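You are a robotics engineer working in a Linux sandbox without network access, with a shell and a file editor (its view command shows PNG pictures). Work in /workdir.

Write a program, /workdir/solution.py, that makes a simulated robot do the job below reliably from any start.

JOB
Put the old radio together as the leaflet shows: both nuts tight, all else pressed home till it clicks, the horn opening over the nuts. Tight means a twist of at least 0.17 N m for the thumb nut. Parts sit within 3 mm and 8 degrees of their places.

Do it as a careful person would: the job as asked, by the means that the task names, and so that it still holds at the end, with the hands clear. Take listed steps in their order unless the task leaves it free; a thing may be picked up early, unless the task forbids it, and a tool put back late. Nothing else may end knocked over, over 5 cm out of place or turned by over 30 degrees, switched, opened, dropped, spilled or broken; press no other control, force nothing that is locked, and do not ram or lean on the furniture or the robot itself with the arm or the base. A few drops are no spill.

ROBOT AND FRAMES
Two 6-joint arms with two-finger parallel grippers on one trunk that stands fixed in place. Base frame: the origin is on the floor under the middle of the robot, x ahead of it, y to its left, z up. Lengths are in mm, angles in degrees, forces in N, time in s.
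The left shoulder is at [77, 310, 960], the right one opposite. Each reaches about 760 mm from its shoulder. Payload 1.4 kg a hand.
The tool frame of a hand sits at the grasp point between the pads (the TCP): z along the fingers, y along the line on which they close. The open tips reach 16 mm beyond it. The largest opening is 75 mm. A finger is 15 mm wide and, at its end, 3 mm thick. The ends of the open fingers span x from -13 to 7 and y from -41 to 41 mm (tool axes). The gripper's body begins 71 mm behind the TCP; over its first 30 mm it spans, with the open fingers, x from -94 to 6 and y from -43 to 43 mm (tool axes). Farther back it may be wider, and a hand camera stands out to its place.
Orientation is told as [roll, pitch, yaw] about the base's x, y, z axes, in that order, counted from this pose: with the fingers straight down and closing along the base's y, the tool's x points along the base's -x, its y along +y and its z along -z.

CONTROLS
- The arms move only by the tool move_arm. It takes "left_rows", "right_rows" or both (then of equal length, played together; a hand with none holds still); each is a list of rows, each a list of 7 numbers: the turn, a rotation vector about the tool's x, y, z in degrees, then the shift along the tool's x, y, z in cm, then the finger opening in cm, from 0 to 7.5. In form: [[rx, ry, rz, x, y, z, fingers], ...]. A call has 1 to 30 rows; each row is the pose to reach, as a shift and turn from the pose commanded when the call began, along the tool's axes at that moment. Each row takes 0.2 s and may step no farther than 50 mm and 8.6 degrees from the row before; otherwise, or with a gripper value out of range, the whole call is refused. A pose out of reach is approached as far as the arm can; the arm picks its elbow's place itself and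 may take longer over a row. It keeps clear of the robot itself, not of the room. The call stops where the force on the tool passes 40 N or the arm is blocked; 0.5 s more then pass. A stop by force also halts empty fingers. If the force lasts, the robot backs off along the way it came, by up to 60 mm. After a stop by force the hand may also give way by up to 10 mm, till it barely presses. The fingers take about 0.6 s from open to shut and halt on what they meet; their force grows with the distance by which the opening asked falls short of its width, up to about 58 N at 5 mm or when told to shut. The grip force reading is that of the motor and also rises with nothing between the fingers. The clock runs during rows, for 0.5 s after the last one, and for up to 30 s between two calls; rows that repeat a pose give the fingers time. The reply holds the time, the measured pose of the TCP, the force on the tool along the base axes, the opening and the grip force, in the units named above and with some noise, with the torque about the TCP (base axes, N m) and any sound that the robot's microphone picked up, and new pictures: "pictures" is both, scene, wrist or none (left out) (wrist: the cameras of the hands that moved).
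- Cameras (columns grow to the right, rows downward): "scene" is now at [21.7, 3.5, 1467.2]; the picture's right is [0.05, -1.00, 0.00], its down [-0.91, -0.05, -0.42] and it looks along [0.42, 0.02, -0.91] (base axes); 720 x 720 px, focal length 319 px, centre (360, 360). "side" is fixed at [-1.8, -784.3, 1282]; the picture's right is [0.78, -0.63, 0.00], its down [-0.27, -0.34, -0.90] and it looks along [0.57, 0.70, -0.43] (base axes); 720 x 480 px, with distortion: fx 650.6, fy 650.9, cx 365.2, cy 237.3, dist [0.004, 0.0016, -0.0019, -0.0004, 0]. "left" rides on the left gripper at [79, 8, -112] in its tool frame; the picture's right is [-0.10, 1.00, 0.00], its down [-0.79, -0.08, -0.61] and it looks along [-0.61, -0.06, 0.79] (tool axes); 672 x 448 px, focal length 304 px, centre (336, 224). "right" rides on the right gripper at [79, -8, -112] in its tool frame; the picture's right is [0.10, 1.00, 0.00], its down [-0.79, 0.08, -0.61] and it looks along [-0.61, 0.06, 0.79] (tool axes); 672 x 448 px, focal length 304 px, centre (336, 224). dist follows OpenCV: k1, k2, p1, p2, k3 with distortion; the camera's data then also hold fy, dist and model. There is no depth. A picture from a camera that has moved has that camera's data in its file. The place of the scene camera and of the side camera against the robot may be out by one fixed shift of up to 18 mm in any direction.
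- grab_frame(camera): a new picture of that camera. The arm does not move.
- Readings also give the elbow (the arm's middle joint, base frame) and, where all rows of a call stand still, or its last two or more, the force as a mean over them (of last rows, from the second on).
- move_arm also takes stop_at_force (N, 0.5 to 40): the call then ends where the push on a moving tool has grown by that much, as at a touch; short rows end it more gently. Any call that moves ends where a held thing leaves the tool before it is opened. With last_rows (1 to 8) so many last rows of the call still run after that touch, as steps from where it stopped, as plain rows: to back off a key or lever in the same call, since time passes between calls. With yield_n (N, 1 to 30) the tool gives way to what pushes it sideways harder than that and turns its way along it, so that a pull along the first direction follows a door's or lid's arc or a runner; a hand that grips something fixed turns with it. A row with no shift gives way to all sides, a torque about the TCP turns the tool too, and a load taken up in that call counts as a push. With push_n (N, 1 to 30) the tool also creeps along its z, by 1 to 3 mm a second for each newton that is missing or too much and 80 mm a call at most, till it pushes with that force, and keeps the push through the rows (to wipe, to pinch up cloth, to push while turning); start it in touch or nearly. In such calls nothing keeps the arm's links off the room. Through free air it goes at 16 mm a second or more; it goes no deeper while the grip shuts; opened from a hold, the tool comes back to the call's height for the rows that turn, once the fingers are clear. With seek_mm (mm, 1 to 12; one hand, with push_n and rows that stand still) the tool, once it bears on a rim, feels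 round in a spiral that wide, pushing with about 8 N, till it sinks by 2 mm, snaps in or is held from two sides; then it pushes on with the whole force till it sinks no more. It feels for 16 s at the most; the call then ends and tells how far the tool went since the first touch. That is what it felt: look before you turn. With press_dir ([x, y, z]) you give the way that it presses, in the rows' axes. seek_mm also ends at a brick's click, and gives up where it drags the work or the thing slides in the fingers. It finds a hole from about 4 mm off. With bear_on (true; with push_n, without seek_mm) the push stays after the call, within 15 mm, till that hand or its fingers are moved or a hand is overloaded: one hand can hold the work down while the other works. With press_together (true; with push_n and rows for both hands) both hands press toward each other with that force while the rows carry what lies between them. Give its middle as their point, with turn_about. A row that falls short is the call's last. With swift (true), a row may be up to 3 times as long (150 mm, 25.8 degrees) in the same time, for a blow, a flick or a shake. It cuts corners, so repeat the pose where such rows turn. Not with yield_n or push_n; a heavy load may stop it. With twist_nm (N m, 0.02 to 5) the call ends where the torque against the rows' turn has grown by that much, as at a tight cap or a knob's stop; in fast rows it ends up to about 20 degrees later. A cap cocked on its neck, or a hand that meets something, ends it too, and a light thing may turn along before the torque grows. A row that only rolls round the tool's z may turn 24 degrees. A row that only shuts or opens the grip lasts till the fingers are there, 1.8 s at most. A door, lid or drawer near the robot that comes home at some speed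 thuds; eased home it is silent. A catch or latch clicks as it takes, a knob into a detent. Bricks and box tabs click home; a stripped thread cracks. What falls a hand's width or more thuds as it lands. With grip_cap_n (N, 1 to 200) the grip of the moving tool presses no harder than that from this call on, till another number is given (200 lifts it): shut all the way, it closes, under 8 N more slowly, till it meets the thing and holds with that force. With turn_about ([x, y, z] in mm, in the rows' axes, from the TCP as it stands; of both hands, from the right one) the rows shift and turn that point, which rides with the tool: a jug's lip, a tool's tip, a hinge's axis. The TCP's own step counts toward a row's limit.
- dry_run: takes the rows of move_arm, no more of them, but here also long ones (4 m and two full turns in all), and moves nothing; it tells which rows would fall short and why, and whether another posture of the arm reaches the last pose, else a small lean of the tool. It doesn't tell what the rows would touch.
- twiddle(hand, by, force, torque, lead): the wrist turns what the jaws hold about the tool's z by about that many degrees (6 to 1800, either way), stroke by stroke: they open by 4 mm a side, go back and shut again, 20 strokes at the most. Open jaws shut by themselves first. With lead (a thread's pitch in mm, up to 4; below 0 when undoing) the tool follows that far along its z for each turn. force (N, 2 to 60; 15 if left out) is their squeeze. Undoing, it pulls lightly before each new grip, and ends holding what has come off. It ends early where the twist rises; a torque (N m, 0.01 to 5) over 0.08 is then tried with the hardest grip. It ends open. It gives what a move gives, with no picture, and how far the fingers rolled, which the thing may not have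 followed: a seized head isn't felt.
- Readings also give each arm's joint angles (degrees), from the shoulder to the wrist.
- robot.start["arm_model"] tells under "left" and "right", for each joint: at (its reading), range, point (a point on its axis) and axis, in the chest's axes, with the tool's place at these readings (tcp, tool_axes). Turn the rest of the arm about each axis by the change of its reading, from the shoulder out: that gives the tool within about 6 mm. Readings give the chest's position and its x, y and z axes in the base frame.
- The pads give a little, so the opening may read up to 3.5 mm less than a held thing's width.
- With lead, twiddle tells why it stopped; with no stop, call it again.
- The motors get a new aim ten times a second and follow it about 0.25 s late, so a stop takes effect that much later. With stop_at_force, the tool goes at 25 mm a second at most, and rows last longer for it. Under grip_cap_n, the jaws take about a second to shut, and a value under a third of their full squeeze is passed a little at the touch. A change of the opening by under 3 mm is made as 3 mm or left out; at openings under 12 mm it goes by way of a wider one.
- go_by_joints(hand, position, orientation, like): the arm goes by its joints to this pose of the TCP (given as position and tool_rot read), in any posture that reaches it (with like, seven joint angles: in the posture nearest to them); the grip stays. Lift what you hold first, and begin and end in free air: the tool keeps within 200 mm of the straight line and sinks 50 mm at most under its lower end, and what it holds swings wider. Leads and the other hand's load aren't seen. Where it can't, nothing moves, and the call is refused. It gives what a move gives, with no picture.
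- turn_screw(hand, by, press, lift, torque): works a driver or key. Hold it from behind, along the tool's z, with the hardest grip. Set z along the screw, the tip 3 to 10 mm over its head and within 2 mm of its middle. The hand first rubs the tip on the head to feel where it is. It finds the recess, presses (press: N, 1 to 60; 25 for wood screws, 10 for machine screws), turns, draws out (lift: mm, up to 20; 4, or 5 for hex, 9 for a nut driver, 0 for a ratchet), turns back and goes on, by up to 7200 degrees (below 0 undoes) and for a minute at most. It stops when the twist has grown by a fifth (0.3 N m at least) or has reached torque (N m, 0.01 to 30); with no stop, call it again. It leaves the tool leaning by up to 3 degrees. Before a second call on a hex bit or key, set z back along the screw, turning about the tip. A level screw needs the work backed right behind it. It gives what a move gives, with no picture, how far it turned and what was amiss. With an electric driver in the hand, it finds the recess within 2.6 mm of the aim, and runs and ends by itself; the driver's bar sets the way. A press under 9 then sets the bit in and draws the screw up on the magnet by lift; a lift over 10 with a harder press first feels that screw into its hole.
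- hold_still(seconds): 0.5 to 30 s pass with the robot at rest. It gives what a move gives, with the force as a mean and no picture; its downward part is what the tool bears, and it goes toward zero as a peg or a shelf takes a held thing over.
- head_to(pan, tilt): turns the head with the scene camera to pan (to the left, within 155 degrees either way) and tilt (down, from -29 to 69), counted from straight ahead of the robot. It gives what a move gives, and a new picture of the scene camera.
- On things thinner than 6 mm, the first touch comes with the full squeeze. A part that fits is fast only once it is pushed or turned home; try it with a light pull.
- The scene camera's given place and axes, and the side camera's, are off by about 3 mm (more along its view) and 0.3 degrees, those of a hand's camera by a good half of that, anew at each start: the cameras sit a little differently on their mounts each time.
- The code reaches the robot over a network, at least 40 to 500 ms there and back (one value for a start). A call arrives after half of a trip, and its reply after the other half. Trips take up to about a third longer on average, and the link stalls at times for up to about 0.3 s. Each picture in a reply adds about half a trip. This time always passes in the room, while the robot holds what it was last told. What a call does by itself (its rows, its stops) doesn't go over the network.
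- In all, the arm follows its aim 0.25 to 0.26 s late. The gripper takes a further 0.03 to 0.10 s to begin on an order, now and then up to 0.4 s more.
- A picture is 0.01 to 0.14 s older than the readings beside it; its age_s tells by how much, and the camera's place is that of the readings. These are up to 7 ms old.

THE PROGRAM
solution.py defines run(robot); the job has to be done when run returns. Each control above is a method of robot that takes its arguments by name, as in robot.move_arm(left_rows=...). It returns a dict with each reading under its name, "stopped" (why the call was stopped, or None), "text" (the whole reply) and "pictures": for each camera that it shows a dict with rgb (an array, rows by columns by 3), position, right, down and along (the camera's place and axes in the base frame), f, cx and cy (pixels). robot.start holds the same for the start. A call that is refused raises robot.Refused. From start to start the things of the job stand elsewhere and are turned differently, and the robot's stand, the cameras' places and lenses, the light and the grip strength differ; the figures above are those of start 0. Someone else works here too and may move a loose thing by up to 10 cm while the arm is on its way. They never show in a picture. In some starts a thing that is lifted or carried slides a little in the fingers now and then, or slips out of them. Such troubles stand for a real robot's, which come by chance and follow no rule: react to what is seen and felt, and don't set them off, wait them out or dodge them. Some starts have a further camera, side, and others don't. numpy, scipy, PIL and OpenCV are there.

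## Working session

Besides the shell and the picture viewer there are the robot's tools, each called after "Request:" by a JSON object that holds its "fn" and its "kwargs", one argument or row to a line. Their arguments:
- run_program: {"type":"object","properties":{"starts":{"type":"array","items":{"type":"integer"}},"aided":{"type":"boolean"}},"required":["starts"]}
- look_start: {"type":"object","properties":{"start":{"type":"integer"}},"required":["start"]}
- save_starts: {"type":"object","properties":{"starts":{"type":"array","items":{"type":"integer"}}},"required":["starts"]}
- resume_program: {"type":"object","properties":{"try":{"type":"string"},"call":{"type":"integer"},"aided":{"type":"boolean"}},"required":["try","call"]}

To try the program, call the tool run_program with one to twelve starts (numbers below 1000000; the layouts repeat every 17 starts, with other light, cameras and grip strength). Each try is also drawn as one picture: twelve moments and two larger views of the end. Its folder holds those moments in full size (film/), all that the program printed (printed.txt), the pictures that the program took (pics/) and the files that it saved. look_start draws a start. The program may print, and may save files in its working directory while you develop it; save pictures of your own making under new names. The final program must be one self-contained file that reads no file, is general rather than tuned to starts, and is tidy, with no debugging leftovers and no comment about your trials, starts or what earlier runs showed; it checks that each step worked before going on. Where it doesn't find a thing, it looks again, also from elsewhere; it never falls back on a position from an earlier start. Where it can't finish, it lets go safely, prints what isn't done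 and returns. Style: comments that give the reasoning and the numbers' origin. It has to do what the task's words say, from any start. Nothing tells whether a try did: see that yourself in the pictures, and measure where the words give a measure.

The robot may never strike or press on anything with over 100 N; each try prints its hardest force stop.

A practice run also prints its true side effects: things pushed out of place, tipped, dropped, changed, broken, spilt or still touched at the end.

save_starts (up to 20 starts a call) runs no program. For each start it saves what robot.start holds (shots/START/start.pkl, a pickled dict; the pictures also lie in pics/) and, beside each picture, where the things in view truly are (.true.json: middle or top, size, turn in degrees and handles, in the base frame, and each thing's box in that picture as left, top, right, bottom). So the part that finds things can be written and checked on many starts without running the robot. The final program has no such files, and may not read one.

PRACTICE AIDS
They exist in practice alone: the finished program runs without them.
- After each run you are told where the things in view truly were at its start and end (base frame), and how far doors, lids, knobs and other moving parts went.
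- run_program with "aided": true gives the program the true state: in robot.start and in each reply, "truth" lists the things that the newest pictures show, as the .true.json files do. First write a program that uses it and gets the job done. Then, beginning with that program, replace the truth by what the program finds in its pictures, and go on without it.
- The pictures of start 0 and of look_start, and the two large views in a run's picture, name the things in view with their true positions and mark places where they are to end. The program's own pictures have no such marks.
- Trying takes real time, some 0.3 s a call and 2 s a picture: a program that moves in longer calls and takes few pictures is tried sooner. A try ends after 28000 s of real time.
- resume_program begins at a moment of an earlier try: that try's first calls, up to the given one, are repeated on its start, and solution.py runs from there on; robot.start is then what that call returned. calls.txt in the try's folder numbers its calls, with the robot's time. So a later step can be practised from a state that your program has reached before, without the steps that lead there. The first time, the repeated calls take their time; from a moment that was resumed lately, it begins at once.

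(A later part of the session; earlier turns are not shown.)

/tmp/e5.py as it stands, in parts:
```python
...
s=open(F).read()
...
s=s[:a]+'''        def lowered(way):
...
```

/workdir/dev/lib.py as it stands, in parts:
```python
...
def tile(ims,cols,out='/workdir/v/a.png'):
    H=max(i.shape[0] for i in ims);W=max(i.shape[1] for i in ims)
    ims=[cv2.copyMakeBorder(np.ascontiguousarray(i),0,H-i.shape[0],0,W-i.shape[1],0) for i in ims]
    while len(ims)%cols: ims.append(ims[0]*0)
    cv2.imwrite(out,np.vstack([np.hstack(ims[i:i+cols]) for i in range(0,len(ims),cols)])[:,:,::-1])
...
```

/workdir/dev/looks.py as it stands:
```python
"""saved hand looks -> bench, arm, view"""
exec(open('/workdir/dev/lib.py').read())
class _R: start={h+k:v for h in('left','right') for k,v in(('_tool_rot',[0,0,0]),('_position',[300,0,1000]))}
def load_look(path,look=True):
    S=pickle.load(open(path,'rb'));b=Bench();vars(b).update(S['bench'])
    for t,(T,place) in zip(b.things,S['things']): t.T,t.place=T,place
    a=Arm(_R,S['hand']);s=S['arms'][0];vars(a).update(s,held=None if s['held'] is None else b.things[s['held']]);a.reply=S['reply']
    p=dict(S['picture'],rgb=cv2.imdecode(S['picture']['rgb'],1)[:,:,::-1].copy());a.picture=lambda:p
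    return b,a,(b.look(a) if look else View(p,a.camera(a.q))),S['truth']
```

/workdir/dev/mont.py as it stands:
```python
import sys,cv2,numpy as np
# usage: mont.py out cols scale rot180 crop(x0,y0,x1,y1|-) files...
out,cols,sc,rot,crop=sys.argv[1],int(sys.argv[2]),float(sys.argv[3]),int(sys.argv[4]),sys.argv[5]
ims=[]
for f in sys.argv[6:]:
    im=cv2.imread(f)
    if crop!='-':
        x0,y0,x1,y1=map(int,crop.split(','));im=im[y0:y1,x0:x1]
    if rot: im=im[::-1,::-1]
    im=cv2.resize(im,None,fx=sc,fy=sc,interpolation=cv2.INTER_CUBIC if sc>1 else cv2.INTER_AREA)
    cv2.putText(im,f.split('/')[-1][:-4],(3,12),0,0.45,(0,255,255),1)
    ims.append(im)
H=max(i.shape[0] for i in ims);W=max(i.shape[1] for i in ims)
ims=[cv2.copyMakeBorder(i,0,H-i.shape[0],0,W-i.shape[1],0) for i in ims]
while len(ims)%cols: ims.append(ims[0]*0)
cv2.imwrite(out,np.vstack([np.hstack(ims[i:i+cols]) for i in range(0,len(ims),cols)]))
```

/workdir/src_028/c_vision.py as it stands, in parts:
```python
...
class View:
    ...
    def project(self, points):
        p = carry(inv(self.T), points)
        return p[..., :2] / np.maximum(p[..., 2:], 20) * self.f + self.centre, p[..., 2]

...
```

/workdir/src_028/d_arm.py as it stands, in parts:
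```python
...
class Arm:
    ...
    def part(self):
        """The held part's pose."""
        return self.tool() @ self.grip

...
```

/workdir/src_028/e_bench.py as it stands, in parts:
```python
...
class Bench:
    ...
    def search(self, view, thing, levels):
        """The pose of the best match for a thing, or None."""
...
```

```bash
cd /workdir; awk '/STEP 3/{exit} /STEP 1/{p=1} p{print}' runs/028_start79/log.txt | grep -E "STEP|PLAN|SETBACK|RESULT|pulled|lined up|STOPPED|tight [1-9]|slid|nudged|gripped" | cut -c1-190 | head -90
```

```text
 214.6 STEP 1 thumb nut
 231.6 PLAN thumb nut R grip 16 at [-2.1  0.  20.8] z [0.34, -0.0, -0.94] cost 9.7 take 1.4 put 8.3 final
 248.2   gripped right gap 22.4 thumb nut 24.80
 252.8   nudged [-1.7 -0.6  4.5] [ 0.6  1.  -0.1]
 271.1   lined up: tilt 21 eye [-78.7 -85.8 102.5] gap 22.4
 293.6     push ('pulled', np.float64(4.765766530009273)) -> [0.2 0.  4.8] turn [-0.2  0.2  0.2] F [6.6, 2.9, -1.3] T [0.0, 0.02, 0.0] lag [-0.1 -0.5  0.9 -0.4  0.2  0.1] 
 296.8     push ('pulled', np.float64(15.309502720707655)) -> [ 2.7  1.2 15.3] turn [ 0.2 -0.5 -0. ] F [-6.3, -4.4, -0.9] T [0.0, -0.07, 0.05] lag [ 0.1 -0.8  2.1 -1.  -0.1  0.2] 
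 320.4   lined up: tilt 21 eye [-76.  -85.1 104.9] gap 22.4
 343.2     push ('pulled', np.float64(7.089641547895212)) -> [0.9 0.6 7.1] turn [ 0.3 -0.4  0. ] F [-3.4, -2.3, -1.2] T [-0.01, -0.02, -0.02] lag [-0.   0.5 -1.   1.   0.2 -0.2] 
 346.3     push ('pulled', np.float64(10.619366722514428)) -> [ 0.5  0.2 10.6] turn [-0.  -0.5  0. ] F [-4.8, -3.8, -0.8] T [0.02, -0.01, -0.03] lag [-0.   0.9 -1.4  1.2  0.   0.2] 
 355.0   lined up: tilt 21 eye [-76.9 -84.3 111.5] gap 22.4
 378.8     push ('pulled', np.float64(8.094061250936306)) -> [0.2 2.9 8.1] turn [ 0.6 -0.1  0.3] F [-3.3, -2.2, -1.7] T [0.05, 0.02, 0.0] lag [-0.  -0.1  0.2  0.2 -0.2 -0.1] 
 381.5     push ('pulled', np.float64(11.230611582215829)) -> [ 1.6  1.  11.2] turn [ 0.3 -0.2  0.1] F [-7.8, -4.5, -0.6] T [0.03, -0.01, 0.04] lag [-0.  -0.   0.5  0.1 -0.4  0.3] 
 407.1   lined up: tilt 25 eye [-79.1 -87.1 101.4] gap 22.4
 428.8     push ('pulled', np.float64(6.94118010455918)) -> [1.  0.4 6.9] turn [ 0.3 -0.1  0. ] F [-5.1, -3.9, -1.6] T [0.01, -0.05, -0.01] lag [ 0.  -0.2 -0.   0.3  0.  -0.1] 
 431.5     push ('pulled', np.float64(8.84088288282885)) -> [1.1 0.3 8.8] turn [ 0.3 -0.1  0. ] F [-0.6, -1.0, -0.5] T [-0.01, -0.04, 0.01] lag [ 0.2  0.1 -0.4  0.7 -0.5  0.2] 
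 438.1   lined up: tilt 25 eye [-81.5 -86.  102.4] gap 22.3
 456.5     push ('pulled', np.float64(7.265669504200218)) -> [0.7 0.4 7.3] turn [ 0.1 -0.1  0.2] F [2.6, 0.9, -1.3] T [-0.01, -0.03, -0.04] lag [-0.  -0.2  0.1  0.1  0.1  0.1] 
 458.6     push ('pulled', np.float64(10.221843867738471)) -> [-0.3 -0.  10.2] turn [0.  0.2 0.3] F [-6.5, -4.4, -1.0] T [0.05, -0.04, 0.0] lag [ 0.1 -0.   0.2 -0.1 -0.5  0.5] 
 471.0   lined up: tilt 25 eye [-79.7 -87.9  96.9] gap 22.3
 490.2     push ('pulled', np.float64(2.8405141040132094)) -> [0.2 1.1 2.8] turn [0.  0.2 0.1] F [-9.0, -6.6, -11.0] T [0.2, -0.2, 0.02] lag [-0.1 -0.8  0.3  0.2  0.1 -0.2] 
 498.6 PLAN thumb nut R grip 16 at [-2.1  0.  20.8] z [0.34, -0.0, -0.94] cost 8.3 take 8.3 put 8.3 final
1358.1   call 445 STOPPED stopped in row 6 (right hand): the torque grew by the amount asked; the commanded pose is now the measured one
1377.5   nut turned 2206 tight 1 []
1388.3   nut turned 2209 tight 2 []
1388.3 RESULT 1 True
1388.3 STEP 2 thumb nut
1400.6 PLAN thumb nut R grip 16 at [-2.1  0.  20.8] z [0.34, -0.0, -0.94] cost 5.3 take 1.4 put 3.9 final
1408.4   gripped right gap 23.8 thumb nut 24.80
1413.7   call 475 STOPPED stopped in row 6 (right hand): the held thing left the tool; the commanded pose is now the measured one
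1413.7   SETBACK it slipped out of the fingers
1425.3 PLAN thumb nut R grip 16 at [-2.1  0.  20.8] z [0.34, -0.0, -0.94] cost 6.1 take 1.4 put 3.9 final
1429.7   gripped right gap 23.8 thumb nut 24.80
1448.6   lined up: tilt 17 eye [   4.7 -108.5  112.1] gap 23.8
1463.9     push ('pulled', np.float64(6.633701107724619)) -> [1.  0.6 6.6] turn [ 0.1 -0.3  0.1] F [-0.3, -0.4, -0.2] T [0.01, 0.0, 0.01] lag [-0.1  0.3 -0.3  0.5  0.2 -0.1] 
1465.5     push ('pulled', np.float64(10.236681715613713)) -> [ 1.3  0.3 10.2] turn [ 0.1 -0.3 -0. ] F [2.0, 1.7, 0.1] T [0.05, -0.04, 0.01] lag [ 0.1  0.2 -0.2  0.5 -0.2  0.2] 
1472.0   nudged [-2.7 -0.7  2.7] [ 0.3 -2.4  0.1]
1477.3   lined up: tilt 18 eye [   5.3 -106.1  112.3] gap 23.8
1491.0     push ('pulled', np.float64(5.622798807647996)) -> [-0.2 -0.4  5.6] turn [ 0.3 -0.1 -0. ] F [-7.9, -4.4, -0.5] T [0.02, -0.03, 0.01] lag [ 0.1  1.1 -2.1  1.4 -0.  -0.1] 
1492.2     push ('pulled', np.float64(7.160613386626778)) -> [-1.8 -0.6  7.2] turn [-0.1  0.3  0. ] F [9.3, 3.5, -0.7] T [0.01, 0.02, 0.03] lag [ 0.1  0.6 -1.6  0.9 -0.3 -0. ] 
1499.1   lined up: tilt 18 eye [   4.7 -106.6  113.7] gap 23.8
1511.6     push ('pulled', np.float64(4.915679894686946)) -> [-1.   0.8  4.9] turn [-0.1  0.1  0.3] F [6.4, 2.7, 0.2] T [0.03, 0.04, -0.01] lag [-0.1  0.3 -0.8  0.6  0.3 -0. ] 
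1512.6     push ('pulled', np.float64(11.43604615429706)) -> [ 1.   0.3 11.4] turn [ 0.2 -0.2 -0. ] F [-8.6, -3.6, -1.5] T [-0.01, -0.03, 0.04] lag [-0.   0.2  0.   0.2  0.1  0.2] 
1522.8   lined up: tilt 18 eye [   5.  -106.7  110.8] gap 23.8
1535.7     push ('pulled', np.float64(8.212486369521002)) -> [1.8 0.7 8.2] turn [ 0.2 -0.3  0.2] F [-1.5, -1.0, 0.7] T [0.04, -0.02, -0.04] lag [ 0.1 -0.1  0.5  0.1 -0.1  0.1] 
1536.8     push ('pulled', np.float64(10.687831379427166)) -> [ 0.9  0.4 10.7] turn [ 0.1 -0.1 -0.1] F [-7.3, -3.4, -0.2] T [0.02, -0.01, 0.0] lag [-0.  -0.2  0.8 -0.3  0.   0.1] 
1547.2   lined up: tilt 18 eye [   5.4 -106.2  112.5] gap 23.8
1559.5     push ('pulled', np.float64(6.000382140234592)) -> [-0.1  0.5  6. ] turn [0.1 0.1 0.2] F [-7.8, -4.3, -0.9] T [0.0, 0.01, -0.03] lag [ 0.   0.   0.1  0.1  0.1 -0. ] 
1560.5     push ('pulled', np.float64(9.33171978250823)) -> [-0.3 -1.   9.3] turn [-0.3  0.   0.3] F [-6.9, -3.6, -1.2] T [0.04, -0.03, -0.02] lag [-0.   0.4 -0.8  0.5 -0.   0.5] 
1574.5   lined up: tilt 18 eye [   6.2 -106.4  113.3] gap 23.8
1587.2     push ('pulled', np.float64(7.04380305478071)) -> [1.7 0.9 7. ] turn [ 0.1 -0.3 -0. ] F [3.2, 1.9, 0.2] T [0.01, -0.04, -0.01] lag [ 0.  -0.2  0.8 -0.1  0.2 -0.2] 
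1588.2     push ('pulled', np.float64(9.425221244097884)) -> [ 0.9 -0.6  9.4] turn [-0.4 -0.2 -0.1] F [-3.5, -2.2, -1.2] T [0.02, -0.01, 0.02] lag [-0.1 -0.1  0.1  0.1  0.2  0.1] 
1598.4   lined up: tilt 18 eye [   4.5 -106.2  109.8] gap 23.8
1610.3     push ('pulled', np.float64(6.6641639362600245)) -> [1.3 0.7 6.7] turn [ 0.2 -0.1  0.1] F [5.1, 2.5, -0.5] T [-0.07, 0.0, -0.01] lag [-0.  -0.4  1.2 -0.3  0.1 -0. ] 
1611.3     push ('pulled', np.float64(8.269570797750475)) -> [-0.7 -0.4  8.3] turn [-0.1  0.4  0.1] F [7.5, 3.8, -0.7] T [0.02, 0.03, -0.02] lag [ 0.1 -0.2  0.2 -0.1 -0.4  0.3] 
1621.2   lined up: tilt 18 eye [   5.5 -105.3  111.1] gap 23.8
1633.3     push ('pulled', np.float64(5.522060037504957)) -> [ 0.7 -1.6  5.5] turn [-0.1  0.  -0.1] F [6.4, 3.5, -0.7] T [0.01, 0.0, -0.05] lag [ 0.1  0.  -0.   0.1 -0.1 -0.1] 
1634.6     push ('pulled', np.float64(10.139498111098874)) -> [ 0.6  1.4 10.1] turn [ 0.3 -0.1  0.1] F [-7.3, -3.8, -1.0] T [0.02, -0.06, 0.02] lag [ 0.   0.2 -0.1  0.4  0.   0.1] 
1640.5   lined up: tilt 18 eye [   4.3 -104.8  112.4] gap 23.8
1650.0     push ('pulled', np.float64(10.002984129641959)) -> [ 2.3  2.2 10. ] turn [ 0.5 -0.8  0.1] F [-7.1, -3.1, -0.2] T [0.08, -0.04, -0.02] lag [-0.   0.6 -0.1  0.6 -0.1 -0.2] 
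1651.2     push ('pulled', np.float64(11.744518509011527)) -> [ 1.   0.7 11.7] turn [ 0.2 -0.2 -0.2] F [-5.8, -2.3, -0.5] T [0.01, -0.02, -0.04] lag [-0.  -0.1  0.8 -0.3 -0.1 -0.1] 
1655.1   SETBACK it does not take to its thread
1675.1 PLAN thumb nut R grip 16 at [-2.1  0.  20.8] z [0.34, -0.0, -0.94] cost 9.1 take 1.4 put 3.9 final
1679.9   gripped right gap 23.7 thumb nut 24.80
1693.4   lined up: tilt 19 eye [   5.3 -110.1  111.1] gap 23.7
1709.4     push ('pulled', np.float64(5.315762271885205)) -> [-0.8 -0.6  5.3] turn [-0.1  0.1 -0. ] F [3.4, 1.7, 0.1] T [-0.02, 0.03, 0.02] lag [-0.   0.5 -1.   0.6  0.3 -0.2] 
1710.7     push ('pulled', np.float64(9.648482530145998)) -> [0.1 0.1 9.6] turn [ 0.1 -0.2  0.1] F [-6.8, -2.7, -1.9] T [-0.01, -0.05, 0.0] lag [-0.   0.8 -1.4  1.1  0.3 -0.1] 
1719.0   lined up: tilt 18 eye [   2.9 -107.9  117.3] gap 23.7
1743.2     push ('pulled', np.float64(6.417208476183646)) -> [ 1.7 -0.4  6.4] turn [ 0.1  0.1 -0.1] F [-6.9, -3.7, -0.2] T [0.01, -0.02, 0.01] lag [ 0.1 -1.4  3.  -1.4  0.1 -0.1] 
1745.8     push ('pulled', np.float64(10.833635071965318)) -> [ 1.2 -0.  10.8] turn [-0.2 -0.1 -0. ] F [-5.2, -2.3, -0.5] T [0.05, -0.04, 0.03] lag [ 0.  -1.4  3.1 -1.6 -0.   0.2] 
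1757.4   lined up: tilt 18 eye [   6.1 -108.9  115.9] gap 23.7
1779.9     push ('pulled', np.float64(4.875564950658941)) -> [-0.3  1.3  4.9] turn [ 0.1 -0.1  0.2] F [8.0, 3.6, -0.2] T [0.03, 0.01, -0.03] lag [-0.1  0.2 -0.8  0.7  0.2 -0.1] 
1781.9     push ('pulled', np.float64(11.416179872874523)) -> [ 1.9  0.7 11.4] turn [ 0.2 -0.3  0.1] F [-6.4, -3.2, -0.9] T [0.06, -0.02, -0.05] lag [-0.  -0.   0.5  0.1  0.1  0.2] 
1801.7   lined up: tilt 18 eye [   4.9 -107.6  113.8] gap 23.7
1828.5     push ('pulled', np.float64(4.926331012770447)) -> [0.7 0.1 4.9] turn [-0.2 -0.1  0.1] F [-8.3, -4.5, -0.5] T [0.04, -0.04, 0.04] lag [-0.  -0.2  0.4  0.  -0.  -0.1] 
1830.3     push ('pulled', np.float64(7.277308775498909)) -> [-1.  -0.1  7.3] turn [ 0.   0.4 -0.2] F [7.3, 4.2, -1.0] T [-0.07, -0.02, 0.0] lag [-0.  -0.4 -0.1  0.   0.1 -0. ] 
1841.6   lined up: tilt 18 eye [   3.8 -107.2  115.2] gap 23.7
1868.1     push ('pulled', np.float64(3.2838188136681765)) -> [-2.5  0.8  3.3] turn [-0.   0.5  0.4] F [8.0, 3.2, -0.4] T [-0.01, 0.06, -0.02] lag [-0.1  0.2 -0.9  0.4  0.1  0.1] 
1884.3 PLAN thumb nut R grip 16 at [-2.1  0.  20.8] z [0.34, -0.0, -0.94] cost 7.6 take 3.9 put 3.9 final
1899.7   SETBACK the fingers did not close on it as they should
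1911.9 PLAN thumb nut R grip 13 at [-6.3  0.  18.6] z [0.77, -0.0, -0.64] cost 17.0 take 1.4 put 14.1 final
1920.2   gripped right gap 22.3 thumb nut 24.80
1947.2   nudged [ 2.9  0.8 -1.6] [0.4 2.2 0.1]
1954.5   nudged [ 1.5 -0.6 -0.3] [-0.3  0.5 -0.3]
1955.1   lined up: tilt 52 eye [   6.5 -142.9   40.7] gap 22.3
1982.8     push ('pulled', np.float64(8.0839500347779)) -> [-0.1  0.2  8.1] turn [ 0.1 -0.1 -0. ] F [-4.4, -3.9, -0.9] T [0.02, 0.04, 0.04] lag [-0.1  0.  -0.1 -0.  -0.2 -0.3] 
1985.2     push ('pulled', np.float64(10.416896873141127)) -> [-1.1  1.4 10.3] turn [0.6 0.2 0.1] F [3.5, 4.7, -1.5] T [-0.03, -0.02, -0.04] lag [ 0.   0.2 -0.5  0.3 -0.4  0.1] 
1998.5   nudged [-6.3  0.2  1.8] [ 0.7 -6.7 -0. ]
2007.4   lined up: tilt 46 eye [   5.7 -136.    52.8] gap 22.1
2030.8     push ('pulled', np.float64(5.363882286364287)) -> [ 0.8 -1.6  5.4] turn [ 0.  -0.2 -0.2] F [0.4, 0.6, -2.6] T [0.03, -0.03, -0.02] lag [ 0.1 -0.  -0.6  0.7 -0.2 -0.1] 
```

```bash
cd /workdir; for s in 70 71 75; do echo == $s; awk '/STEP 3/{exit} /STEP 1/{p=1} p{print}' runs/028_start$s/log.txt | grep -E "STEP|PLAN|SETBACK|RESULT|pulled|STOPPED|tight [1-9]" | cut -c1-160 | head -40; done; grep -B12 "SETBACK" runs/028_start70/log.txt | cut -c1-200
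```

```text
== 70
 255.9 STEP 1 thumb nut
 271.0 PLAN thumb nut R grip 13 at [-6.3  0.  18.6] z [0.77, -0.0, -0.64] cost 22.1 take 4.6 put 17.5 final
 368.0     push ('pulled', np.float64(9.671016157748795)) -> [ 2.9 -0.   9.8] turn [ 0.1 -0.8  0. ] F [4.8, 4.6, -2.2] T [0.01, 0.0, 0.0] lag [ 0.   0.1 -0.4  1
 371.6     push ('pulled', np.float64(13.974084209172247)) -> [ 1.6  2.3 14.1] turn [ 0.3 -0.7  0.1] F [-0.1, -0.4, -2.3] T [0.01, 0.0, 0.03] lag [-0.1 -0.1  0.
 422.6     push ('pulled', np.float64(4.143467336247795)) -> [1.3 0.6 4.2] turn [ 0.3 -0.1  0. ] F [4.6, 2.6, -6.6] T [-0.06, -0.07, -0.12] lag [ 0.  -0.5 -0.2 
 435.1 PLAN thumb nut L grip 15 at [-3.6  0.  20.3] z [0.5, -0.0, -0.87] cost 10.7 take 10.7 put 10.7 final
1137.1   call 248 STOPPED stopped in row 7 (left hand): the torque grew by the amount asked; the commanded pose is now the measured one
1157.8   call 254 STOPPED stopped in row 3 (left hand): the torque grew by the amount asked; the commanded pose is now the measured one
1170.2   nut turned 2182 tight 1 []
1192.3   nut turned 2185 tight 2 []
1192.3 RESULT 1 True
1192.3 STEP 2 thumb nut
1226.7 PLAN thumb nut L grip 16 at [-2.1  0.  20.8] z [0.34, -0.0, -0.94] cost 8.2 take 3.2 put 5.0 final
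1306.3     push ('pulled', np.float64(2.306707929823915)) -> [ 0.9 -0.9  2.3] turn [-0.1 -0.3 -0. ] F [10.6, -2.0, -3.5] T [-0.08, 0.13, -0.02] lag [ 0.  -0.  -
1313.6 PLAN thumb nut L grip 16 at [-2.1  0.  20.8] z [0.34, -0.0, -0.94] cost 5.0 take 5.0 put 5.0 final
1770.6   call 452 STOPPED stopped in row 3 (left hand): the torque grew by the amount asked; the commanded pose is now the measured one
1795.0   call 458 STOPPED stopped in row 3 (left hand): the torque grew by the amount asked; the commanded pose is now the measured one
1812.5   nut turned 2198 tight 1 []
1848.6   nut turned 2204 tight 2 []
1848.6 RESULT 2 True
== 71
 242.7 STEP 1 thumb nut
 257.4 PLAN thumb nut R grip 16 at [-2.1  0.  20.8] z [0.34, -0.0, -0.94] cost 4.7 take 1.4 put 3.3 final
 333.0     push ('pulled', np.float64(2.2161527840210056)) -> [-0.6  0.2  2.2] turn [ 0.   0.3 -0. ] F [-7.3, -4.7, -11.6] T [-0.01, -0.29, 0.05] lag [ 0.1 -0.6
 343.2 PLAN thumb nut R grip 16 at [-2.1  0.  20.8] z [0.34, -0.0, -0.94] cost 3.3 take 3.3 put 3.3 final
 753.9   call 160 STOPPED stopped in row 26 (right hand): the torque grew by the amount asked; the commanded pose is now the measured one
 774.8   call 170 STOPPED stopped in row 3 (right hand): the torque grew by the amount asked; the commanded pose is now the measured one
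 789.7   nut turned 2182 tight 1 []
 804.1   nut turned 2185 tight 2 []
 804.1 RESULT 1 True
 804.1 STEP 2 thumb nut
 819.3 PLAN thumb nut R grip 19 at [ 2.5 -0.  20.7] z [-0.17, 0.0, -0.98] cost 10.2 take 2.7 put 7.5 final
 882.1     push ('pulled', np.float64(7.94260795329285)) -> [1.2 0.2 7.9] turn [-0.3 -0.3  0.3] F [1.4, 1.3, 1.4] T [0.04, 0.0, 0.05] lag [-0.1 -0.2  0.2  0.   
 884.0     push ('pulled', np.float64(8.782165307106311)) -> [ 0.6 -0.7  8.8] turn [-0.2 -0.   0. ] F [-0.6, -0.7, 0.2] T [0.0, -0.02, -0.02] lag [-0.  -0.  -0.
 917.2     push ('pulled', np.float64(3.0172097275625447)) -> [-0.5  0.6  3. ] turn [ 0.   0.1 -0.1] F [-8.3, -3.9, -11.6] T [-0.21, -0.2, 0.01] lag [-0.  -0.4 
 925.4 PLAN thumb nut R grip 16 at [-2.1  0.  20.8] z [0.34, -0.0, -0.94] cost 3.8 take 3.8 put 3.8 final
1368.1   call 324 STOPPED stopped in row 17 (right hand): the torque grew by the amount asked; the commanded pose is now the measured one
1381.8   call 330 STOPPED stopped in row 3 (right hand): the torque grew by the amount asked; the commanded pose is now the measured one
1389.5   nut turned 2206 tight 1 []
1400.2   nut turned 2209 tight 2 []
1400.2 RESULT 2 True
== 75
 224.0 STEP 1 thumb nut
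 237.4 PLAN thumb nut R grip 16 at [-2.1  0.  20.8] z [0.34, -0.0, -0.94] cost 7.3 take 1.4 put 5.9 final
 313.6     push ('pulled', np.float64(2.602009052180506)) -> [0.4 1.  2.6] turn [ 0.2 -0.1  0.3] F [9.6, 5.7, -4.3] T [-0.26, 0.18, -0.02] lag [ 0.  -0.2 -1.   
 322.3 PLAN thumb nut R grip 16 at [-2.1  0.  20.8] z [0.34, -0.0, -0.94] cost 5.9 take 5.9 put 5.9 final
 931.4   call 241 STOPPED stopped in row 3 (right hand): the torque grew by the amount asked; the commanded pose is now the measured one
 945.5   call 247 STOPPED stopped in row 3 (right hand): the torque grew by the amount asked; the commanded pose is now the measured one
 954.8   nut turned 2195 tight 1 []
 976.5   nut turned 2201 tight 2 []
 976.5 RESULT 1 True
 976.5 STEP 2 thumb nut
 993.8 PLAN thumb nut R grip 15 at [-3.6  0.  20.3] z [0.5, -0.0, -0.87] cost 9.6 take 2.4 put 7.2 final
1054.3     push ('pulled', np.float64(2.475012742253739)) -> [0.5 0.2 2.5] turn [ 0.3 -0.   0.8] F [7.5, 4.3, -9.8] T [-0.39, 0.12, 0.02] lag [ 0.1 -0.  -1.3  1
1060.5 PLAN thumb nut R grip 16 at [-2.1  0.  20.8] z [0.34, -0.0, -0.94] cost 3.8 take 3.8 put 3.8 final
1471.2   call 391 STOPPED stopped in row 4 (right hand): the torque grew by the amount asked; the commanded pose is now the measured one
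1480.3   call 397 STOPPED stopped in row 3 (right hand): the torque grew by the amount asked; the commanded pose is now the measured one
1486.8   nut turned 2202 tight 1 []
1498.3   nut turned 2205 tight 2 []
1498.3 RESULT 2 True
3511.2    held #932 0.64 15.43 [587.4 -59.2 810.4] z [-0.14, -0.0, 0.99]
3511.2    held #933 0.68 14.37 [572.5 -58.  810.5] z [0.15, -0.03, 0.99]
3511.2    held #934 0.65 13.06 [587.4 -59.1 810.5] z [-0.14, -0.01, 0.99]
3511.3    held #935 0.65 11.17 [586.1 -61.2 810.1] z [-0.12, 0.01, 0.99]
3511.3    held #936 0.63 14.49 [587.5 -58.  810.5] z [-0.14, 0.0, 0.99]
3511.3    held #937 0.63 15.02 [587.4 -58.8 810.4] z [-0.14, 0.01, 0.99]
3511.4    held #938 0.64 12.41 [587.2 -60.1 810.4] z [-0.14, -0.01, 0.99]
3511.4    held #939 0.64 12.81 [587.4 -59.  810.5] z [-0.14, -0.02, 0.99]
3511.4    held #940 0.63 12.06 [586.2 -61.1 810.1] z [-0.12, 0.02, 0.99]
3511.5    held #941 0.73 13.77 [587.1 -55.  810.9] z [-0.13, -0.05, 0.99]
3512.0    socket #942 0.75 [544.4  35.  807.7] z [-0.0, -0.01, 1.0]
3512.0   line up right gap 49.7 [-0.6 -4.4  0.1] [-7.9 -0.3 -3. ] [ 0.4 -3.  -0.8] [-0.1 -0.3 -0.2]
3512.0   SETBACK the way is out of reach
```

```bash
cd /workdir; awk '/STEP 3/{exit} /STEP 1/{p=1} p{print}' runs/028_start79/log.txt | grep -E "STEP|PLAN|SETBACK|line up|push \((4.5|'turned)|RESULT" | sed -E 's/ T \[.*//; s/np.float64//' | cut -c1-150 | awk 'NR>32' | head -90
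```

```text
1438.9   line up right gap 23.8 [-1.6  3.5 10.7] [ 1.5 -0.5 -0. ] [ 0.6 -3.2  1. ] [-0.2 -0.3 -0. ]
1444.0   line up right gap 23.8 [-0.2 -1.8  4.5] [-1.4 -2.   0. ] [ 0.1 -2.3 -0.4] [ 0.  -0.3  0. ]
1448.6   line up right gap 23.8 [-1.2  1.8 -2.4] [ 0.1  0.7 -0. ] [ 0.3 -3.   0.4] [ 0.1 -0.4  0.1]
1453.9     push (4.5,) -> [-0.1 -0.   6.4] turn [-0.2  0.2 -0.2] F [7.5, 3.0, 3.4]
1462.6     push ('turned', 136) -> [-0.3  1.1  6.8] turn [  -0.6    1.4 -134.6] F [-0.2, -0.2, 1.1]
1472.6   line up right gap 23.8 [-1.7 -2.6  9.6] [-0.1 -0.1 -0. ] [ 0.6 -3.5 -0.2] [ 0.1 -0.2 -0.1]
1477.3   line up right gap 23.8 [0.4 0.3 0.3] [-0.4 -0.  -0. ] [ 0.5 -3.   0.2] [ 0.1 -0.3 -0. ]
1482.1     push (4.5,) -> [-0.5  1.5  7. ] turn [0.2 0.2 0.2] F [-8.1, -3.8, 3.2]
1489.6     push ('turned', 136) -> [1.  0.5 7.2] turn [  -0.1    0.8 -134.7] F [-7.7, -5.0, 3.5]
1499.1   line up right gap 23.8 [-0.2  1.9  2.2] [ 0.5  0.  -0. ] [ 0.9 -4.2  1.5] [-0.  -0.5 -0.1]
1503.6     push (4.5,) -> [-2.  -1.2  6.7] turn [-0.1  0.1  0.2] F [4.8, 2.3, 5.2]
1510.4     push ('turned', 136) -> [-2.1 -0.9  6.9] turn [   0.     1.2 -134.2] F [6.9, 3.9, 5.2]
1518.5   line up right gap 23.8 [-1.3 -0.9  7.5] [-0.5 -0.1  0. ] [ 0.7 -2.8  0.1] [ 0.1 -0.3 -0.2]
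1522.8   line up right gap 23.8 [-0.2  1.  -0.7] [-0.   0.3  0. ] [ 0.5 -2.9  0.4] [ 0.1 -0.3 -0.1]
1527.6     push (4.5,) -> [-1.9  0.8  7.2] turn [-0.2  0.1  0.2] F [6.5, 3.0, 6.0]
1534.5     push ('turned', 136) -> [-0.7  2.3  7.2] turn [   0.1    0.8 -134.6] F [-7.6, -3.8, 1.5]
1542.8   line up right gap 23.8 [1.7 1.  6. ] [ 0.2 -0.5  0. ] [ 0.6 -3.1  0.3] [ 0.1 -0.3 -0.2]
1547.2   line up right gap 23.8 [-0.1 -0.   0.5] [-0.4  0.1 -0. ] [ 0.2 -2.9  0. ] [ 0.1 -0.3 -0.2]
1551.5     push (4.5,) -> [-1.  -1.2  7.3] turn [-0.   0.4  0.4] F [-8.6, -2.7, 2.3]
1558.2     push ('turned', 136) -> [-0.3 -0.5  7.4] turn [  -0.7    1.1 -134.3] F [-8.9, -4.8, 2.6]
1566.3   line up right gap 23.8 [-2.7  0.2  4.9] [ 0.3 -0.  -0. ] [ 0.8 -3.4  0.3] [ 0.2 -0.4 -0. ]
1570.4   line up right gap 23.8 [-1.1  3.  -4.5] [0.5 0.5 0. ] [ 0.7 -3.2  1.1] [ 0.  -0.4  0. ]
1574.5   line up right gap 23.8 [ 0.5 -0.4  2.4] [-0.2 -0.4  0. ] [ 0.6 -3.4  0.8] [ 0.1 -0.4  0. ]
1579.1     push (4.5,) -> [-2.2 -1.5  7.5] turn [-0.3  0.  -0.1] F [5.4, 3.2, 4.7]
1586.0     push ('turned', 136) -> [-2.2 -0.7  7.2] turn [  -0.6    1.1 -134.6] F [-9.0, -5.3, -0.5]
1593.8   line up right gap 23.8 [-1.6 -0.2  7.7] [-0.2  0.2 -0. ] [ 1.1 -3.   0.3] [ 0.  -0.3 -0. ]
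1598.4   line up right gap 23.8 [ 0.2  1.3 -1.9] [0. 0. 0.] [ 0.5 -3.2  0.4] [ 0.1 -0.3 -0. ]
1602.5     push (4.5,) -> [ 0.5 -1.6  7.4] turn [-0.   0.5  0.1] F [3.2, 2.7, 3.9]
1609.0     push ('turned', 136) -> [-0.1 -1.   7.7] turn [  -0.9    1.2 -134.3] F [-7.8, -4.4, 0.1]
1617.0   line up right gap 23.8 [-2.8 -1.8  7.9] [-0.  -0.2  0. ] [ 1.2 -3.2  0.1] [-0.  -0.3 -0.2]
1621.2   line up right gap 23.8 [ 1.   0.5 -0.9] [ 0. -0. -0.] [ 0.4 -3.   0.6] [ 0.  -0.3 -0.1]
1625.3     push (4.5,) -> [-0.5  3.1  6.5] turn [0.  0.  0.2] F [-7.0, -3.1, 3.0]
1632.1     push ('turned', 136) -> [1.6 1.9 6.9] turn [   0.3    0.5 -134.5] F [7.3, 2.2, 7.8]
1640.5   line up right gap 23.8 [1.2 2.5 0.3] [0.6 0.1 0. ] [ 0.6 -3.8  1.5] [-0.1 -0.4  0. ]
1644.2     push (4.5,) -> [ 0.2 -2.1  9.9] turn [-0.2  0.1  0.1] F [2.9, 1.2, -0.2]
1648.9     push ('turned', 136) -> [ 1.1 -0.7 11.1] turn [  -0.3    0.9 -134.4] F [-9.0, -4.3, -0.7]
1655.1   SETBACK it does not take to its thread
1675.1 PLAN thumb nut R grip 16 at [-2.1  0.  20.8] z [0.34, -0.0, -0.94] cost 9.1 take 1.4 put 3.9 final
1689.0   line up right gap 23.7 [-3.1  2.7 13.2] [ 0.8 -0.8  0. ] [ 1.1 -2.7  0.7] [-0.2 -0.3 -0.2]
1693.4   line up right gap 23.7 [-0.  -0.7  0.9] [-0.4 -1.7 -0. ] [ 0.2 -2.3 -0.4] [ 0.1 -0.2 -0. ]
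1698.7     push (4.5,) -> [-1.8 -0.7  6.2] turn [-0.2  0.1 -0. ] F [-7.3, -2.6, 3.3]
1707.9     push ('turned', 136) -> [-0.3  0.5  6.9] turn [   0.2    0.9 -134.6] F [-4.8, -3.9, 1.8]
1719.0   line up right gap 23.7 [-0.5  2.5  3.5] [-0.   0.2  0. ] [ 0.5 -2.5  0.2] [ 0.2 -0.4 -0.1]
1726.8     push (4.5,) -> [ 1.  -0.8  6. ] turn [-0.1  0.2 -0.1] F [6.9, 2.9, 6.9]
1740.8     push ('turned', 136) -> [-0.8  0.   6.1] turn [  -1.2    1.4 -134.4] F [5.2, 2.3, 7.9]
1757.4   line up right gap 23.7 [-2.  -0.7  2.9] [-0.1  0.1 -0. ] [ 1.1 -3.1  0.7] [ 0.1 -0.4 -0.2]
1765.6     push (4.5,) -> [-1.2 -2.6  6.5] turn [-0.4  0.3  0.1] F [7.8, 3.2, 0.5]
1777.5     push ('turned', 136) -> [-1.6 -1.2  6.7] turn [  -0.4    1.2 -134.6] F [9.2, 3.0, 3.7]
1793.4   line up right gap 23.7 [-0.3 -1.5  9.1] [-0.2  0.   0. ] [ 0.3 -3.1 -0.1] [ 0.1 -0.2 -0.4]
1801.7   line up right gap 23.7 [-0.2  1.   0.8] [-0.2  0.1  0. ] [ 0.4 -2.5 -0.1] [ 0.2 -0.4  0.1]
1812.7     push (4.5,) -> [-2.5  0.7  5.4] turn [ 0.1  0.  -0.2] F [-7.1, -2.4, 4.6]
1825.6     push ('turned', 136) -> [0.7 1.6 6.1] turn [  -0.1    0.7 -134.6] F [6.1, 2.3, 7.5]
1841.6   line up right gap 23.7 [0.5 1.5 2.6] [ 0.2 -0.3 -0. ] [ 0.8 -2.6  0. ] [ 0.2 -0.3 -0.4]
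1851.7     push (4.5,) -> [-0.9 -2.   6.1] turn [-0.2  0.2  0.3] F [-3.6, -0.8, 3.1]
1865.3     push ('turned', 136) -> [-2.1 -0.5  6.1] turn [  -0.8    1.4 -133.9] F [-7.4, -4.4, 2.2]
1884.3 PLAN thumb nut R grip 16 at [-2.1  0.  20.8] z [0.34, -0.0, -0.94] cost 7.6 take 3.9 put 3.9 final
1899.7   SETBACK the fingers did not close on it as they should
1911.9 PLAN thumb nut R grip 13 at [-6.3  0.  18.6] z [0.77, -0.0, -0.64] cost 17.0 take 1.4 put 14.1 final
1947.8   line up right gap 22.3 [-1.1  2.   7.9] [ 0.6  2.8 -0. ] [ 2.7 -0.9 -0.5] [-0.  -0.2  0.2]
1955.1   line up right gap 22.3 [3.  0.  1.5] [-0.3  0.5 -0. ] [ 0.3 -1.9 -0.5] [-0.1 -0.2 -0.3]
1965.8     push (4.5,) -> [-2.5 -0.9  4.7] turn [-0.2 -0.  -0. ] F [2.2, 0.5, 6.0]
1981.0     push ('turned', 136) -> [-4.   0.2  5. ] turn [  -0.6    1.3 -134.4] F [-4.4, -3.6, 4.8]
1999.1   line up right gap 22.1 [-6.2  2.3  4.1] [ 0.8 -7.   0. ] [ 0.1 -2.1 -0.5] [-0.1 -0.2 -0.3]
2007.4   line up right gap 22.1 [-0.   1.4  0.5] [0.3 0.5 0. ] [ 0.5 -2.2 -0.6] [ 0.  -0.2 -0.4]
2015.5     push (4.5,) -> [-0.5 -1.2  7.2] turn [ 0.2  0.1 -0.2] F [-4.5, 0.7, 4.2]
2027.1     push ('turned', 136) -> [-1.6 -0.9  8.1] turn [  -0.4    0.9 -134.5] F [-3.2, -2.1, 7.0]
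2046.5   line up right gap 22.1 [-1.8 -0.5  4.7] [-0.2  0.3  0. ] [ 0.4 -2.  -0.2] [-0.  -0.2 -0.9]
2055.0     push (4.5,) -> [-2.7 -1.7  6. ] turn [ 0.1  0.4 -0.3] F [7.1, -0.5, 6.1]
2068.8     push ('turned', 136) -> [-3.3  1.2  6.2] turn [   0.2    1.6 -133.9] F [-4.3, -2.3, 5.8]
2085.8 PLAN thumb nut R grip 16 at [-2.1  0.  20.8] z [0.34, -0.0, -0.94] cost 10.6 take 3.9 put 3.9 final
2466.0 RESULT 2 True
```

```bash
cd /workdir; cat > dev/t50.py <<'EOF'
import re,glob,sys,numpy as np
np.set_printoptions(precision=1,suppress=True)
def vec(s): return np.array([float(x) for x in re.findall(r'-?\d+\.?\d*',s)])
for d in sorted(sum([glob.glob(g) for g in sys.argv[1:]],[])):
    L=open(d+'/log.txt').read().split('\n');out=[]
    for i,l in enumerate(L):
        if 'STEP' in l and 'nut' in l: out.append('|')
        if 'push (4.5,)' in l:
            a=vec(re.search(r'-> (\[.*?\])',l)[1]);fz=vec(re.search(r'F (\[.*?\])',l)[1])[2]
            nx=[x for x in L[i+1:i+6] if 'push' in x]
            if len(nx)<2: continue
            b=vec(re.search(r'-> (\[.*?\])',nx[0])[1]);n=re.search(r"'turned', (\d+)",nx[0])
            if not n: continue
            f=vec(re.search(r'F (\[.*?\])',nx[1])[1])[2];r=float(re.search(r'float64\((.*?)\)',nx[1])[1])
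            out.append('%s(%.1f,%.1f z%.1f>%.1f F%.0f n%s)'%('BIT' if f<-3.4 else 'x',a[0],a[1],a[2],b[2],fz,n[1]))
    print(d[5:],' '.join(out)[:1500])
EOF
python dev/t50.py 'runs/02[3-8]_*' | grep -v 026_start53
```

```text
023_start44 | BIT(0.8,-2.2 z7.4>7.3 F4 n181) | BIT(-0.9,1.1 z7.8>7.0 F4 n181)
023_start45 | x(-2.2,0.4 z9.1>9.0 F6 n91) x(-3.0,1.4 z8.7>8.9 F6 n91) x(-3.9,0.9 z8.7>9.0 F4 n91) x(-2.9,2.9 z8.8>8.9 F9 n91) x(0.4,-2.0 z8.7>8.8 F2 n91) BIT(-4.9,-0.6 z8.2>7.4 F4 n91) | BIT(-1.5,-1.6 z6.8>6.1 F6 n136)
023_start46 | BIT(-0.8,-1.1 z7.3>6.9 F4 n181) | BIT(-1.4,0.7 z8.7>7.4 F5 n181)
023_start47 | BIT(-0.9,-0.8 z6.5>5.7 F4 n181) | BIT(-3.6,-2.2 z9.0>8.5 F7 n136)
024_start55 | BIT(0.7,-1.7 z7.0>6.7 F7 n181) | BIT(-0.7,-1.4 z9.0>7.6 F9 n181)
024_start56 | BIT(-1.0,-0.6 z6.6>6.0 F6 n181) | BIT(-3.4,-0.6 z7.8>6.6 F9 n181)
024_start57 | BIT(-0.8,-0.2 z8.1>6.9 F6 n181) | BIT(-2.0,-1.8 z7.3>6.8 F1 n136)
024_start58 | BIT(0.3,-0.8 z5.5>5.5 F2 n91) | BIT(-2.1,0.0 z7.6>7.2 F7 n136)
025_start48 | BIT(-0.1,-1.1 z7.1>6.7 F7 n181) | BIT(0.3,-1.2 z7.3>7.2 F5 n181)
025_start49 | BIT(0.6,-0.5 z7.9>7.7 F-2 n181) | BIT(1.4,-2.1 z8.0>7.6 F4 n181)
025_start59 | BIT(-0.5,-1.1 z5.5>5.7 F5 n136) | BIT(-0.1,-2.0 z7.6>7.5 F9 n181)
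025_start60 | BIT(-0.5,-1.6 z7.4>7.0 F6 n181) | BIT(-1.6,-1.5 z6.7>6.9 F5 n136)
026_start50 | BIT(0.3,-0.3 z7.3>6.9 F0 n181) | BIT(-2.2,-0.9 z5.7>6.1 F5 n91)
026_start51 | BIT(-2.9,-0.2 z6.0>5.3 F6 n136) | BIT(-0.4,-0.6 z8.2>8.0 F5 n181)
026_start52 | BIT(1.4,2.2 z7.7>6.6 F4 n181) | BIT(-1.6,0.1 z6.7>6.2 F7 n136)
026_start54 | x(-0.6,0.3 z6.8>6.7 F5 n46) x(-0.2,-1.1 z7.1>7.5 F5 n46) BIT(-1.8,0.6 z7.4>6.6 F3 n46) |
026_start62 | x(-1.6,0.8 z7.9>7.6 F7 n91) x(-3.1,2.0 z8.4>8.1 F7 n91) BIT(-3.9,-1.3 z9.1>7.6 F6 n91) |
026_start65 | BIT(-0.8,-0.9 z8.2>7.5 F2 n181) | BIT(0.4,-1.2 z7.0>6.9 F-1 n181)
026_start67 | BIT(-0.5,-1.9 z6.7>6.8 F7 n136) | BIT(-3.5,0.2 z8.8>7.6 F9 n136)
027_start54 
028_start70 | x(-3.0,-2.9 z4.4>4.6 F3 n46) BIT(-1.8,0.9 z3.6>3.9 F6 n46) | BIT(-2.9,0.1 z6.7>5.6 F7 n91)
028_start71 | BIT(-0.3,-0.5 z6.2>6.1 F6 n181) | x(-0.5,-1.8 z9.4>9.7 F7 n46) BIT(-0.6,-0.1 z8.1>8.4 F5 n46)
028_start75 | BIT(-0.3,-0.7 z4.7>4.5 F3 n91) | BIT(-0.4,-3.1 z7.7>7.0 F-0 n136)
028_start79 | x(-0.6,0.6 z8.2>8.7 F2 n46) x(-1.1,0.8 z8.8>8.9 F7 n46) x(-2.4,-0.6 z8.3>8.9 F2 n46) x(-2.2,1.2 z7.8>8.2 F10 n46) x(-2.4,-2.1 z9.0>8.6 F7 n46) BIT(-3.3,0.2 z7.6>6.7 F6 n46) | x(-0.1,-0.0 z6.4>6.8 F3 n136) x(-0.5,1.5 z7.0>7.2 F3 n136) x(-2.0,-1.2 z6.7>6.9 F5 n136) x(-1.9,0.8 z7.2>7.2 F6 n136) x(-1.0,-1.2 z7.3>7.4 F2 n136) x(-2.2,-1.5 z7.5>7.2 F5 n136) x(0.5,-1.6 z7.4>7.7 F4 n136) x(-0.5,3.1 z6.5>6.9 F3 n136) x(0.2,-2.1 z9.9>11.1 F-0 n136) x(-1.8,-0.7 z6.2>6.9 F3 n136) x(1.0,-0.8 z6.0>6.1 F7 n136) x(-1.2,-2.6 z6.5>6.7 F0 n136) x(-2.5,0.7 z5.4>6.1 F5 n136) x(-0.9,-2.0 z6.1>6.1 F3 n136) x(-2.5,-0.9 z4.7>5.0 F6 n136) x(-0.5,-1.2 z7.2>8.1 F4 n136) BIT(-2.7,-1.7 z6.0>6.2 F6 n136)
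```

```bash
cd /workdir; awk '$1>1430 && $1<1480' runs/028_start79/log.txt | grep -E "held|socket|look|line" | cut -c1-150
```

```text
1431.9    look 486
1432.0    held #168 0.60 32.11 [440.  -36.8 774.7] z [-0.04, -0.0, 1.0]
1432.0    held #169 0.63 33.96 [439.1 -36.9 775.5] z [-0.04, -0.0, 1.0]
1432.0    held #170 0.57 30.85 [440.5 -36.8 772.9] z [0.02, -0.01, 1.0]
1432.0    held #171 0.40 18.80 [482.3 -37.4 749.1] z [0.11, -0.01, 0.99]
1432.1    held #172 0.64 32.64 [440.7 -36.8 773.5] z [-0.01, -0.01, 1.0]
1432.1    held #173 0.67 33.55 [438.7 -36.9 775.9] z [-0.04, -0.0, 1.0]
1432.1    held #174 0.63 33.40 [439.1 -36.9 775.5] z [-0.04, -0.0, 1.0]
1432.1    held #175 0.60 33.27 [439.2 -36.9 775.4] z [-0.04, -0.0, 1.0]
1432.2    held #176 0.56 32.65 [450.7 -36.9 771.9] z [-0.55, 0.01, 0.83]
1438.0    look 488
1438.2    held #177 0.57 13.04 [538.1 -96.4 838.5] z [0.02, -0.01, 1.0]
1438.2    held #178 0.61 12.25 [538.1 -96.9 838.6] z [0.03, 0.0, 1.0]
1438.2    held #179 0.44 10.96 [536.8 -83.6 831.7] z [0.04, -0.38, 0.92]
1438.2    held #180 0.47 9.22 [ 539.2 -113.1  850.4] z [0.0, 0.34, 0.94]
1438.2    held #181 0.62 13.34 [538.3 -96.4 837.6] z [0.02, 0.02, 1.0]
1438.2    held #182 0.47 10.04 [ 539.2 -114.7  852. ] z [0.0, 0.32, 0.95]
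1438.3    held #183 0.58 11.66 [537.9 -97.1 839.1] z [0.04, -0.02, 1.0]
1438.3    held #184 0.53 11.49 [ 539.  -112.2  849.2] z [0.01, 0.37, 0.93]
1438.3    held #185 0.60 12.76 [538.5 -96.3 838. ] z [0.0, 0.0, 1.0]
1438.9    socket #186 0.83 [582.9  51.9 809.8] z [-0.0, -0.01, 1.0]
1438.9   line up right gap 23.8 [-1.6  3.5 10.7] [ 1.5 -0.5 -0. ] [ 0.6 -3.2  1. ] [-0.2 -0.3 -0. ]
1443.2    look 490
1443.3    held #187 0.58 9.50 [542.5 -95.5 830.8] z [-0.02, -0.04, 1.0]
1443.3    held #188 0.67 10.19 [542.6 -96.9 832. ] z [-0.02, -0.04, 1.0]
1443.3    held #189 0.48 10.77 [542.1 -87.3 826.8] z [-0.01, -0.32, 0.95]
1443.3    held #190 0.38 8.74 [542.8 -94.2 831.5] z [-0.04, 0.25, 0.97]
1443.3    held #191 0.61 10.20 [542.6 -96.2 831.4] z [-0.02, -0.04, 1.0]
1443.3    held #192 0.51 8.32 [ 542.9 -114.1  844.5] z [-0.03, 0.3, 0.95]
1443.4    held #193 0.65 10.28 [542.6 -96.8 831.9] z [-0.02, -0.04, 1.0]
1443.4    held #194 0.49 8.83 [ 542.9 -113.3  843.6] z [-0.03, 0.31, 0.95]
1443.4    held #195 0.71 10.18 [542.2 -95.7 831.3] z [-0.01, -0.06, 1.0]
1444.0    socket #196 0.84 [581.9  51.4 808. ] z [0.0, -0.0, 1.0]
1444.0   line up right gap 23.8 [-0.2 -1.8  4.5] [-1.4 -2.   0. ] [ 0.1 -2.3 -0.4] [ 0.  -0.3  0. ]
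1447.7    look 492
1447.9    held #197 0.58 6.25 [539.6 -96.1 824.8] z [0.0, 0.0, 1.0]
1447.9    held #198 0.55 6.00 [540.2 -98.2 826. ] z [-0.01, 0.03, 1.0]
1447.9    held #199 0.67 6.38 [538.9 -85.6 819.9] z [0.01, -0.39, 0.92]
1447.9    held #200 0.45 6.95 [ 540.3 -110.3  835. ] z [-0.01, 0.41, 0.91]
1447.9    held #201 0.62 5.50 [539.7 -96.1 823.3] z [0.01, 0.07, 1.0]
1448.0    held #202 0.51 5.69 [ 540.4 -112.8  837.7] z [-0.0, 0.36, 0.93]
1448.0    held #203 0.55 6.43 [539.7 -97.  825.3] z [0.0, 0.02, 1.0]
1448.0    held #204 0.49 8.00 [ 540.4 -111.5  836. ] z [-0.01, 0.4, 0.92]
1448.0    held #205 0.70 7.71 [539.2 -96.4 825.4] z [0.02, -0.01, 1.0]
1448.6    socket #206 0.80 [582.4  51.7 809.1] z [0.0, -0.01, 1.0]
1448.6   line up right gap 23.8 [-1.2  1.8 -2.4] [ 0.1  0.7 -0. ] [ 0.3 -3.   0.4] [ 0.1 -0.4  0.1]
1448.6   lined up: tilt 17 eye [   4.7 -108.5  112.1] gap 23.8
1448.6 STATE lined2 call 492
1471.8    look 500
1471.9    held #207 0.56 12.81 [544.4 -94.7 834.8] z [-0.0, -0.01, 1.0]
1471.9    held #208 0.73 15.54 [544.6 -96.4 836.2] z [0.0, -0.01, 1.0]
1472.0    held #209 0.68 14.56 [544.2 -88.1 837.3] z [0.0, -0.69, 0.73]
1472.0    held #210 0.53 11.16 [ 545.2 -112.1  848.4] z [-0.01, 0.32, 0.95]
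1472.0    held #211 0.68 13.86 [544.5 -96.  835.9] z [0.0, -0.01, 1.0]
1472.0    held #212 0.54 10.95 [ 545.2 -113.2  849.2] z [-0.0, 0.32, 0.95]
1472.0    held #213 0.73 14.03 [544.6 -96.3 836.2] z [0.0, -0.01, 1.0]
1472.0    held #214 0.49 11.58 [ 545.2 -112.5  848.5] z [-0.01, 0.32, 0.95]
1472.1    held #215 0.68 14.45 [544.5 -95.9 836. ] z [0.0, -0.02, 1.0]
1472.6    socket #216 0.84 [582.9  52.  808.2] z [0.0, -0.0, 1.0]
1472.6   line up right gap 23.8 [-1.7 -2.6  9.6] [-0.1 -0.1 -0. ] [ 0.6 -3.5 -0.2] [ 0.1 -0.2 -0.1]
1476.5    look 502
1476.7    held #217 0.73 8.63 [541.2 -94.5 827.3] z [-0.0, -0.01, 1.0]
1476.7    held #218 0.64 8.36 [541.3 -94.4 827. ] z [-0.01, 0.0, 1.0]
1476.7    held #219 0.58 7.96 [541.4 -93.2 825.7] z [-0.01, 0.01, 1.0]
1476.7    held #220 0.33 6.59 [ 541.6 -102.3  833.7] z [-0.02, 0.31, 0.95]
1476.7    held #221 0.57 7.68 [541.1 -93.1 825.3] z [-0.0, 0.02, 1.0]
1476.7    held #222 0.47 8.17 [ 541.8 -110.3  839.3] z [-0.01, 0.33, 0.94]
1476.8    held #223 0.61 8.72 [541.2 -94.2 826.9] z [-0.01, -0.0, 1.0]
1476.8    held #224 0.51 7.95 [ 541.7 -108.4  837. ] z [-0.02, 0.38, 0.93]
1476.8    held #225 0.72 8.02 [541.6 -95.4 828. ] z [-0.01, 0.0, 1.0]
1477.3    socket #226 0.82 [582.7  51.8 808.6] z [0.0, -0.0, 1.0]
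1477.3   line up right gap 23.8 [0.4 0.3 0.3] [-0.4 -0.  -0. ] [ 0.5 -3.   0.2] [ 0.1 -0.3 -0. ]
1477.3   lined up: tilt 18 eye [   5.3 -106.1  112.3] gap 23.8
```

```bash
cd /workdir; python dev/mont.py v/a.png 4 1 0 - runs/028_start79/o/0{168,177,197,206,207,208,217,226}_*.jpg; python - <<'EOF'
exec(open('/workdir/dev/looks.py').read())
ims=[]
for n in (492,502):
    b,a,v,_=load_look('runs/028_start79/looks/%04d.pkl'%n,False)
    u=v.project(a.part[:3,3])[0].astype(int);im=np.clip(v.rgb,0,255).astype(np.uint8)[max(u[1]-90,0):u[1]+70,u[0]-80:u[0]+80]
    ims.append(cv2.resize(im,None,fx=4.5,fy=4.5,interpolation=cv2.INTER_CUBIC)[::-1,::-1])
tile(ims,2,'v/b.png')
EOF
```

```text
(no output)
```

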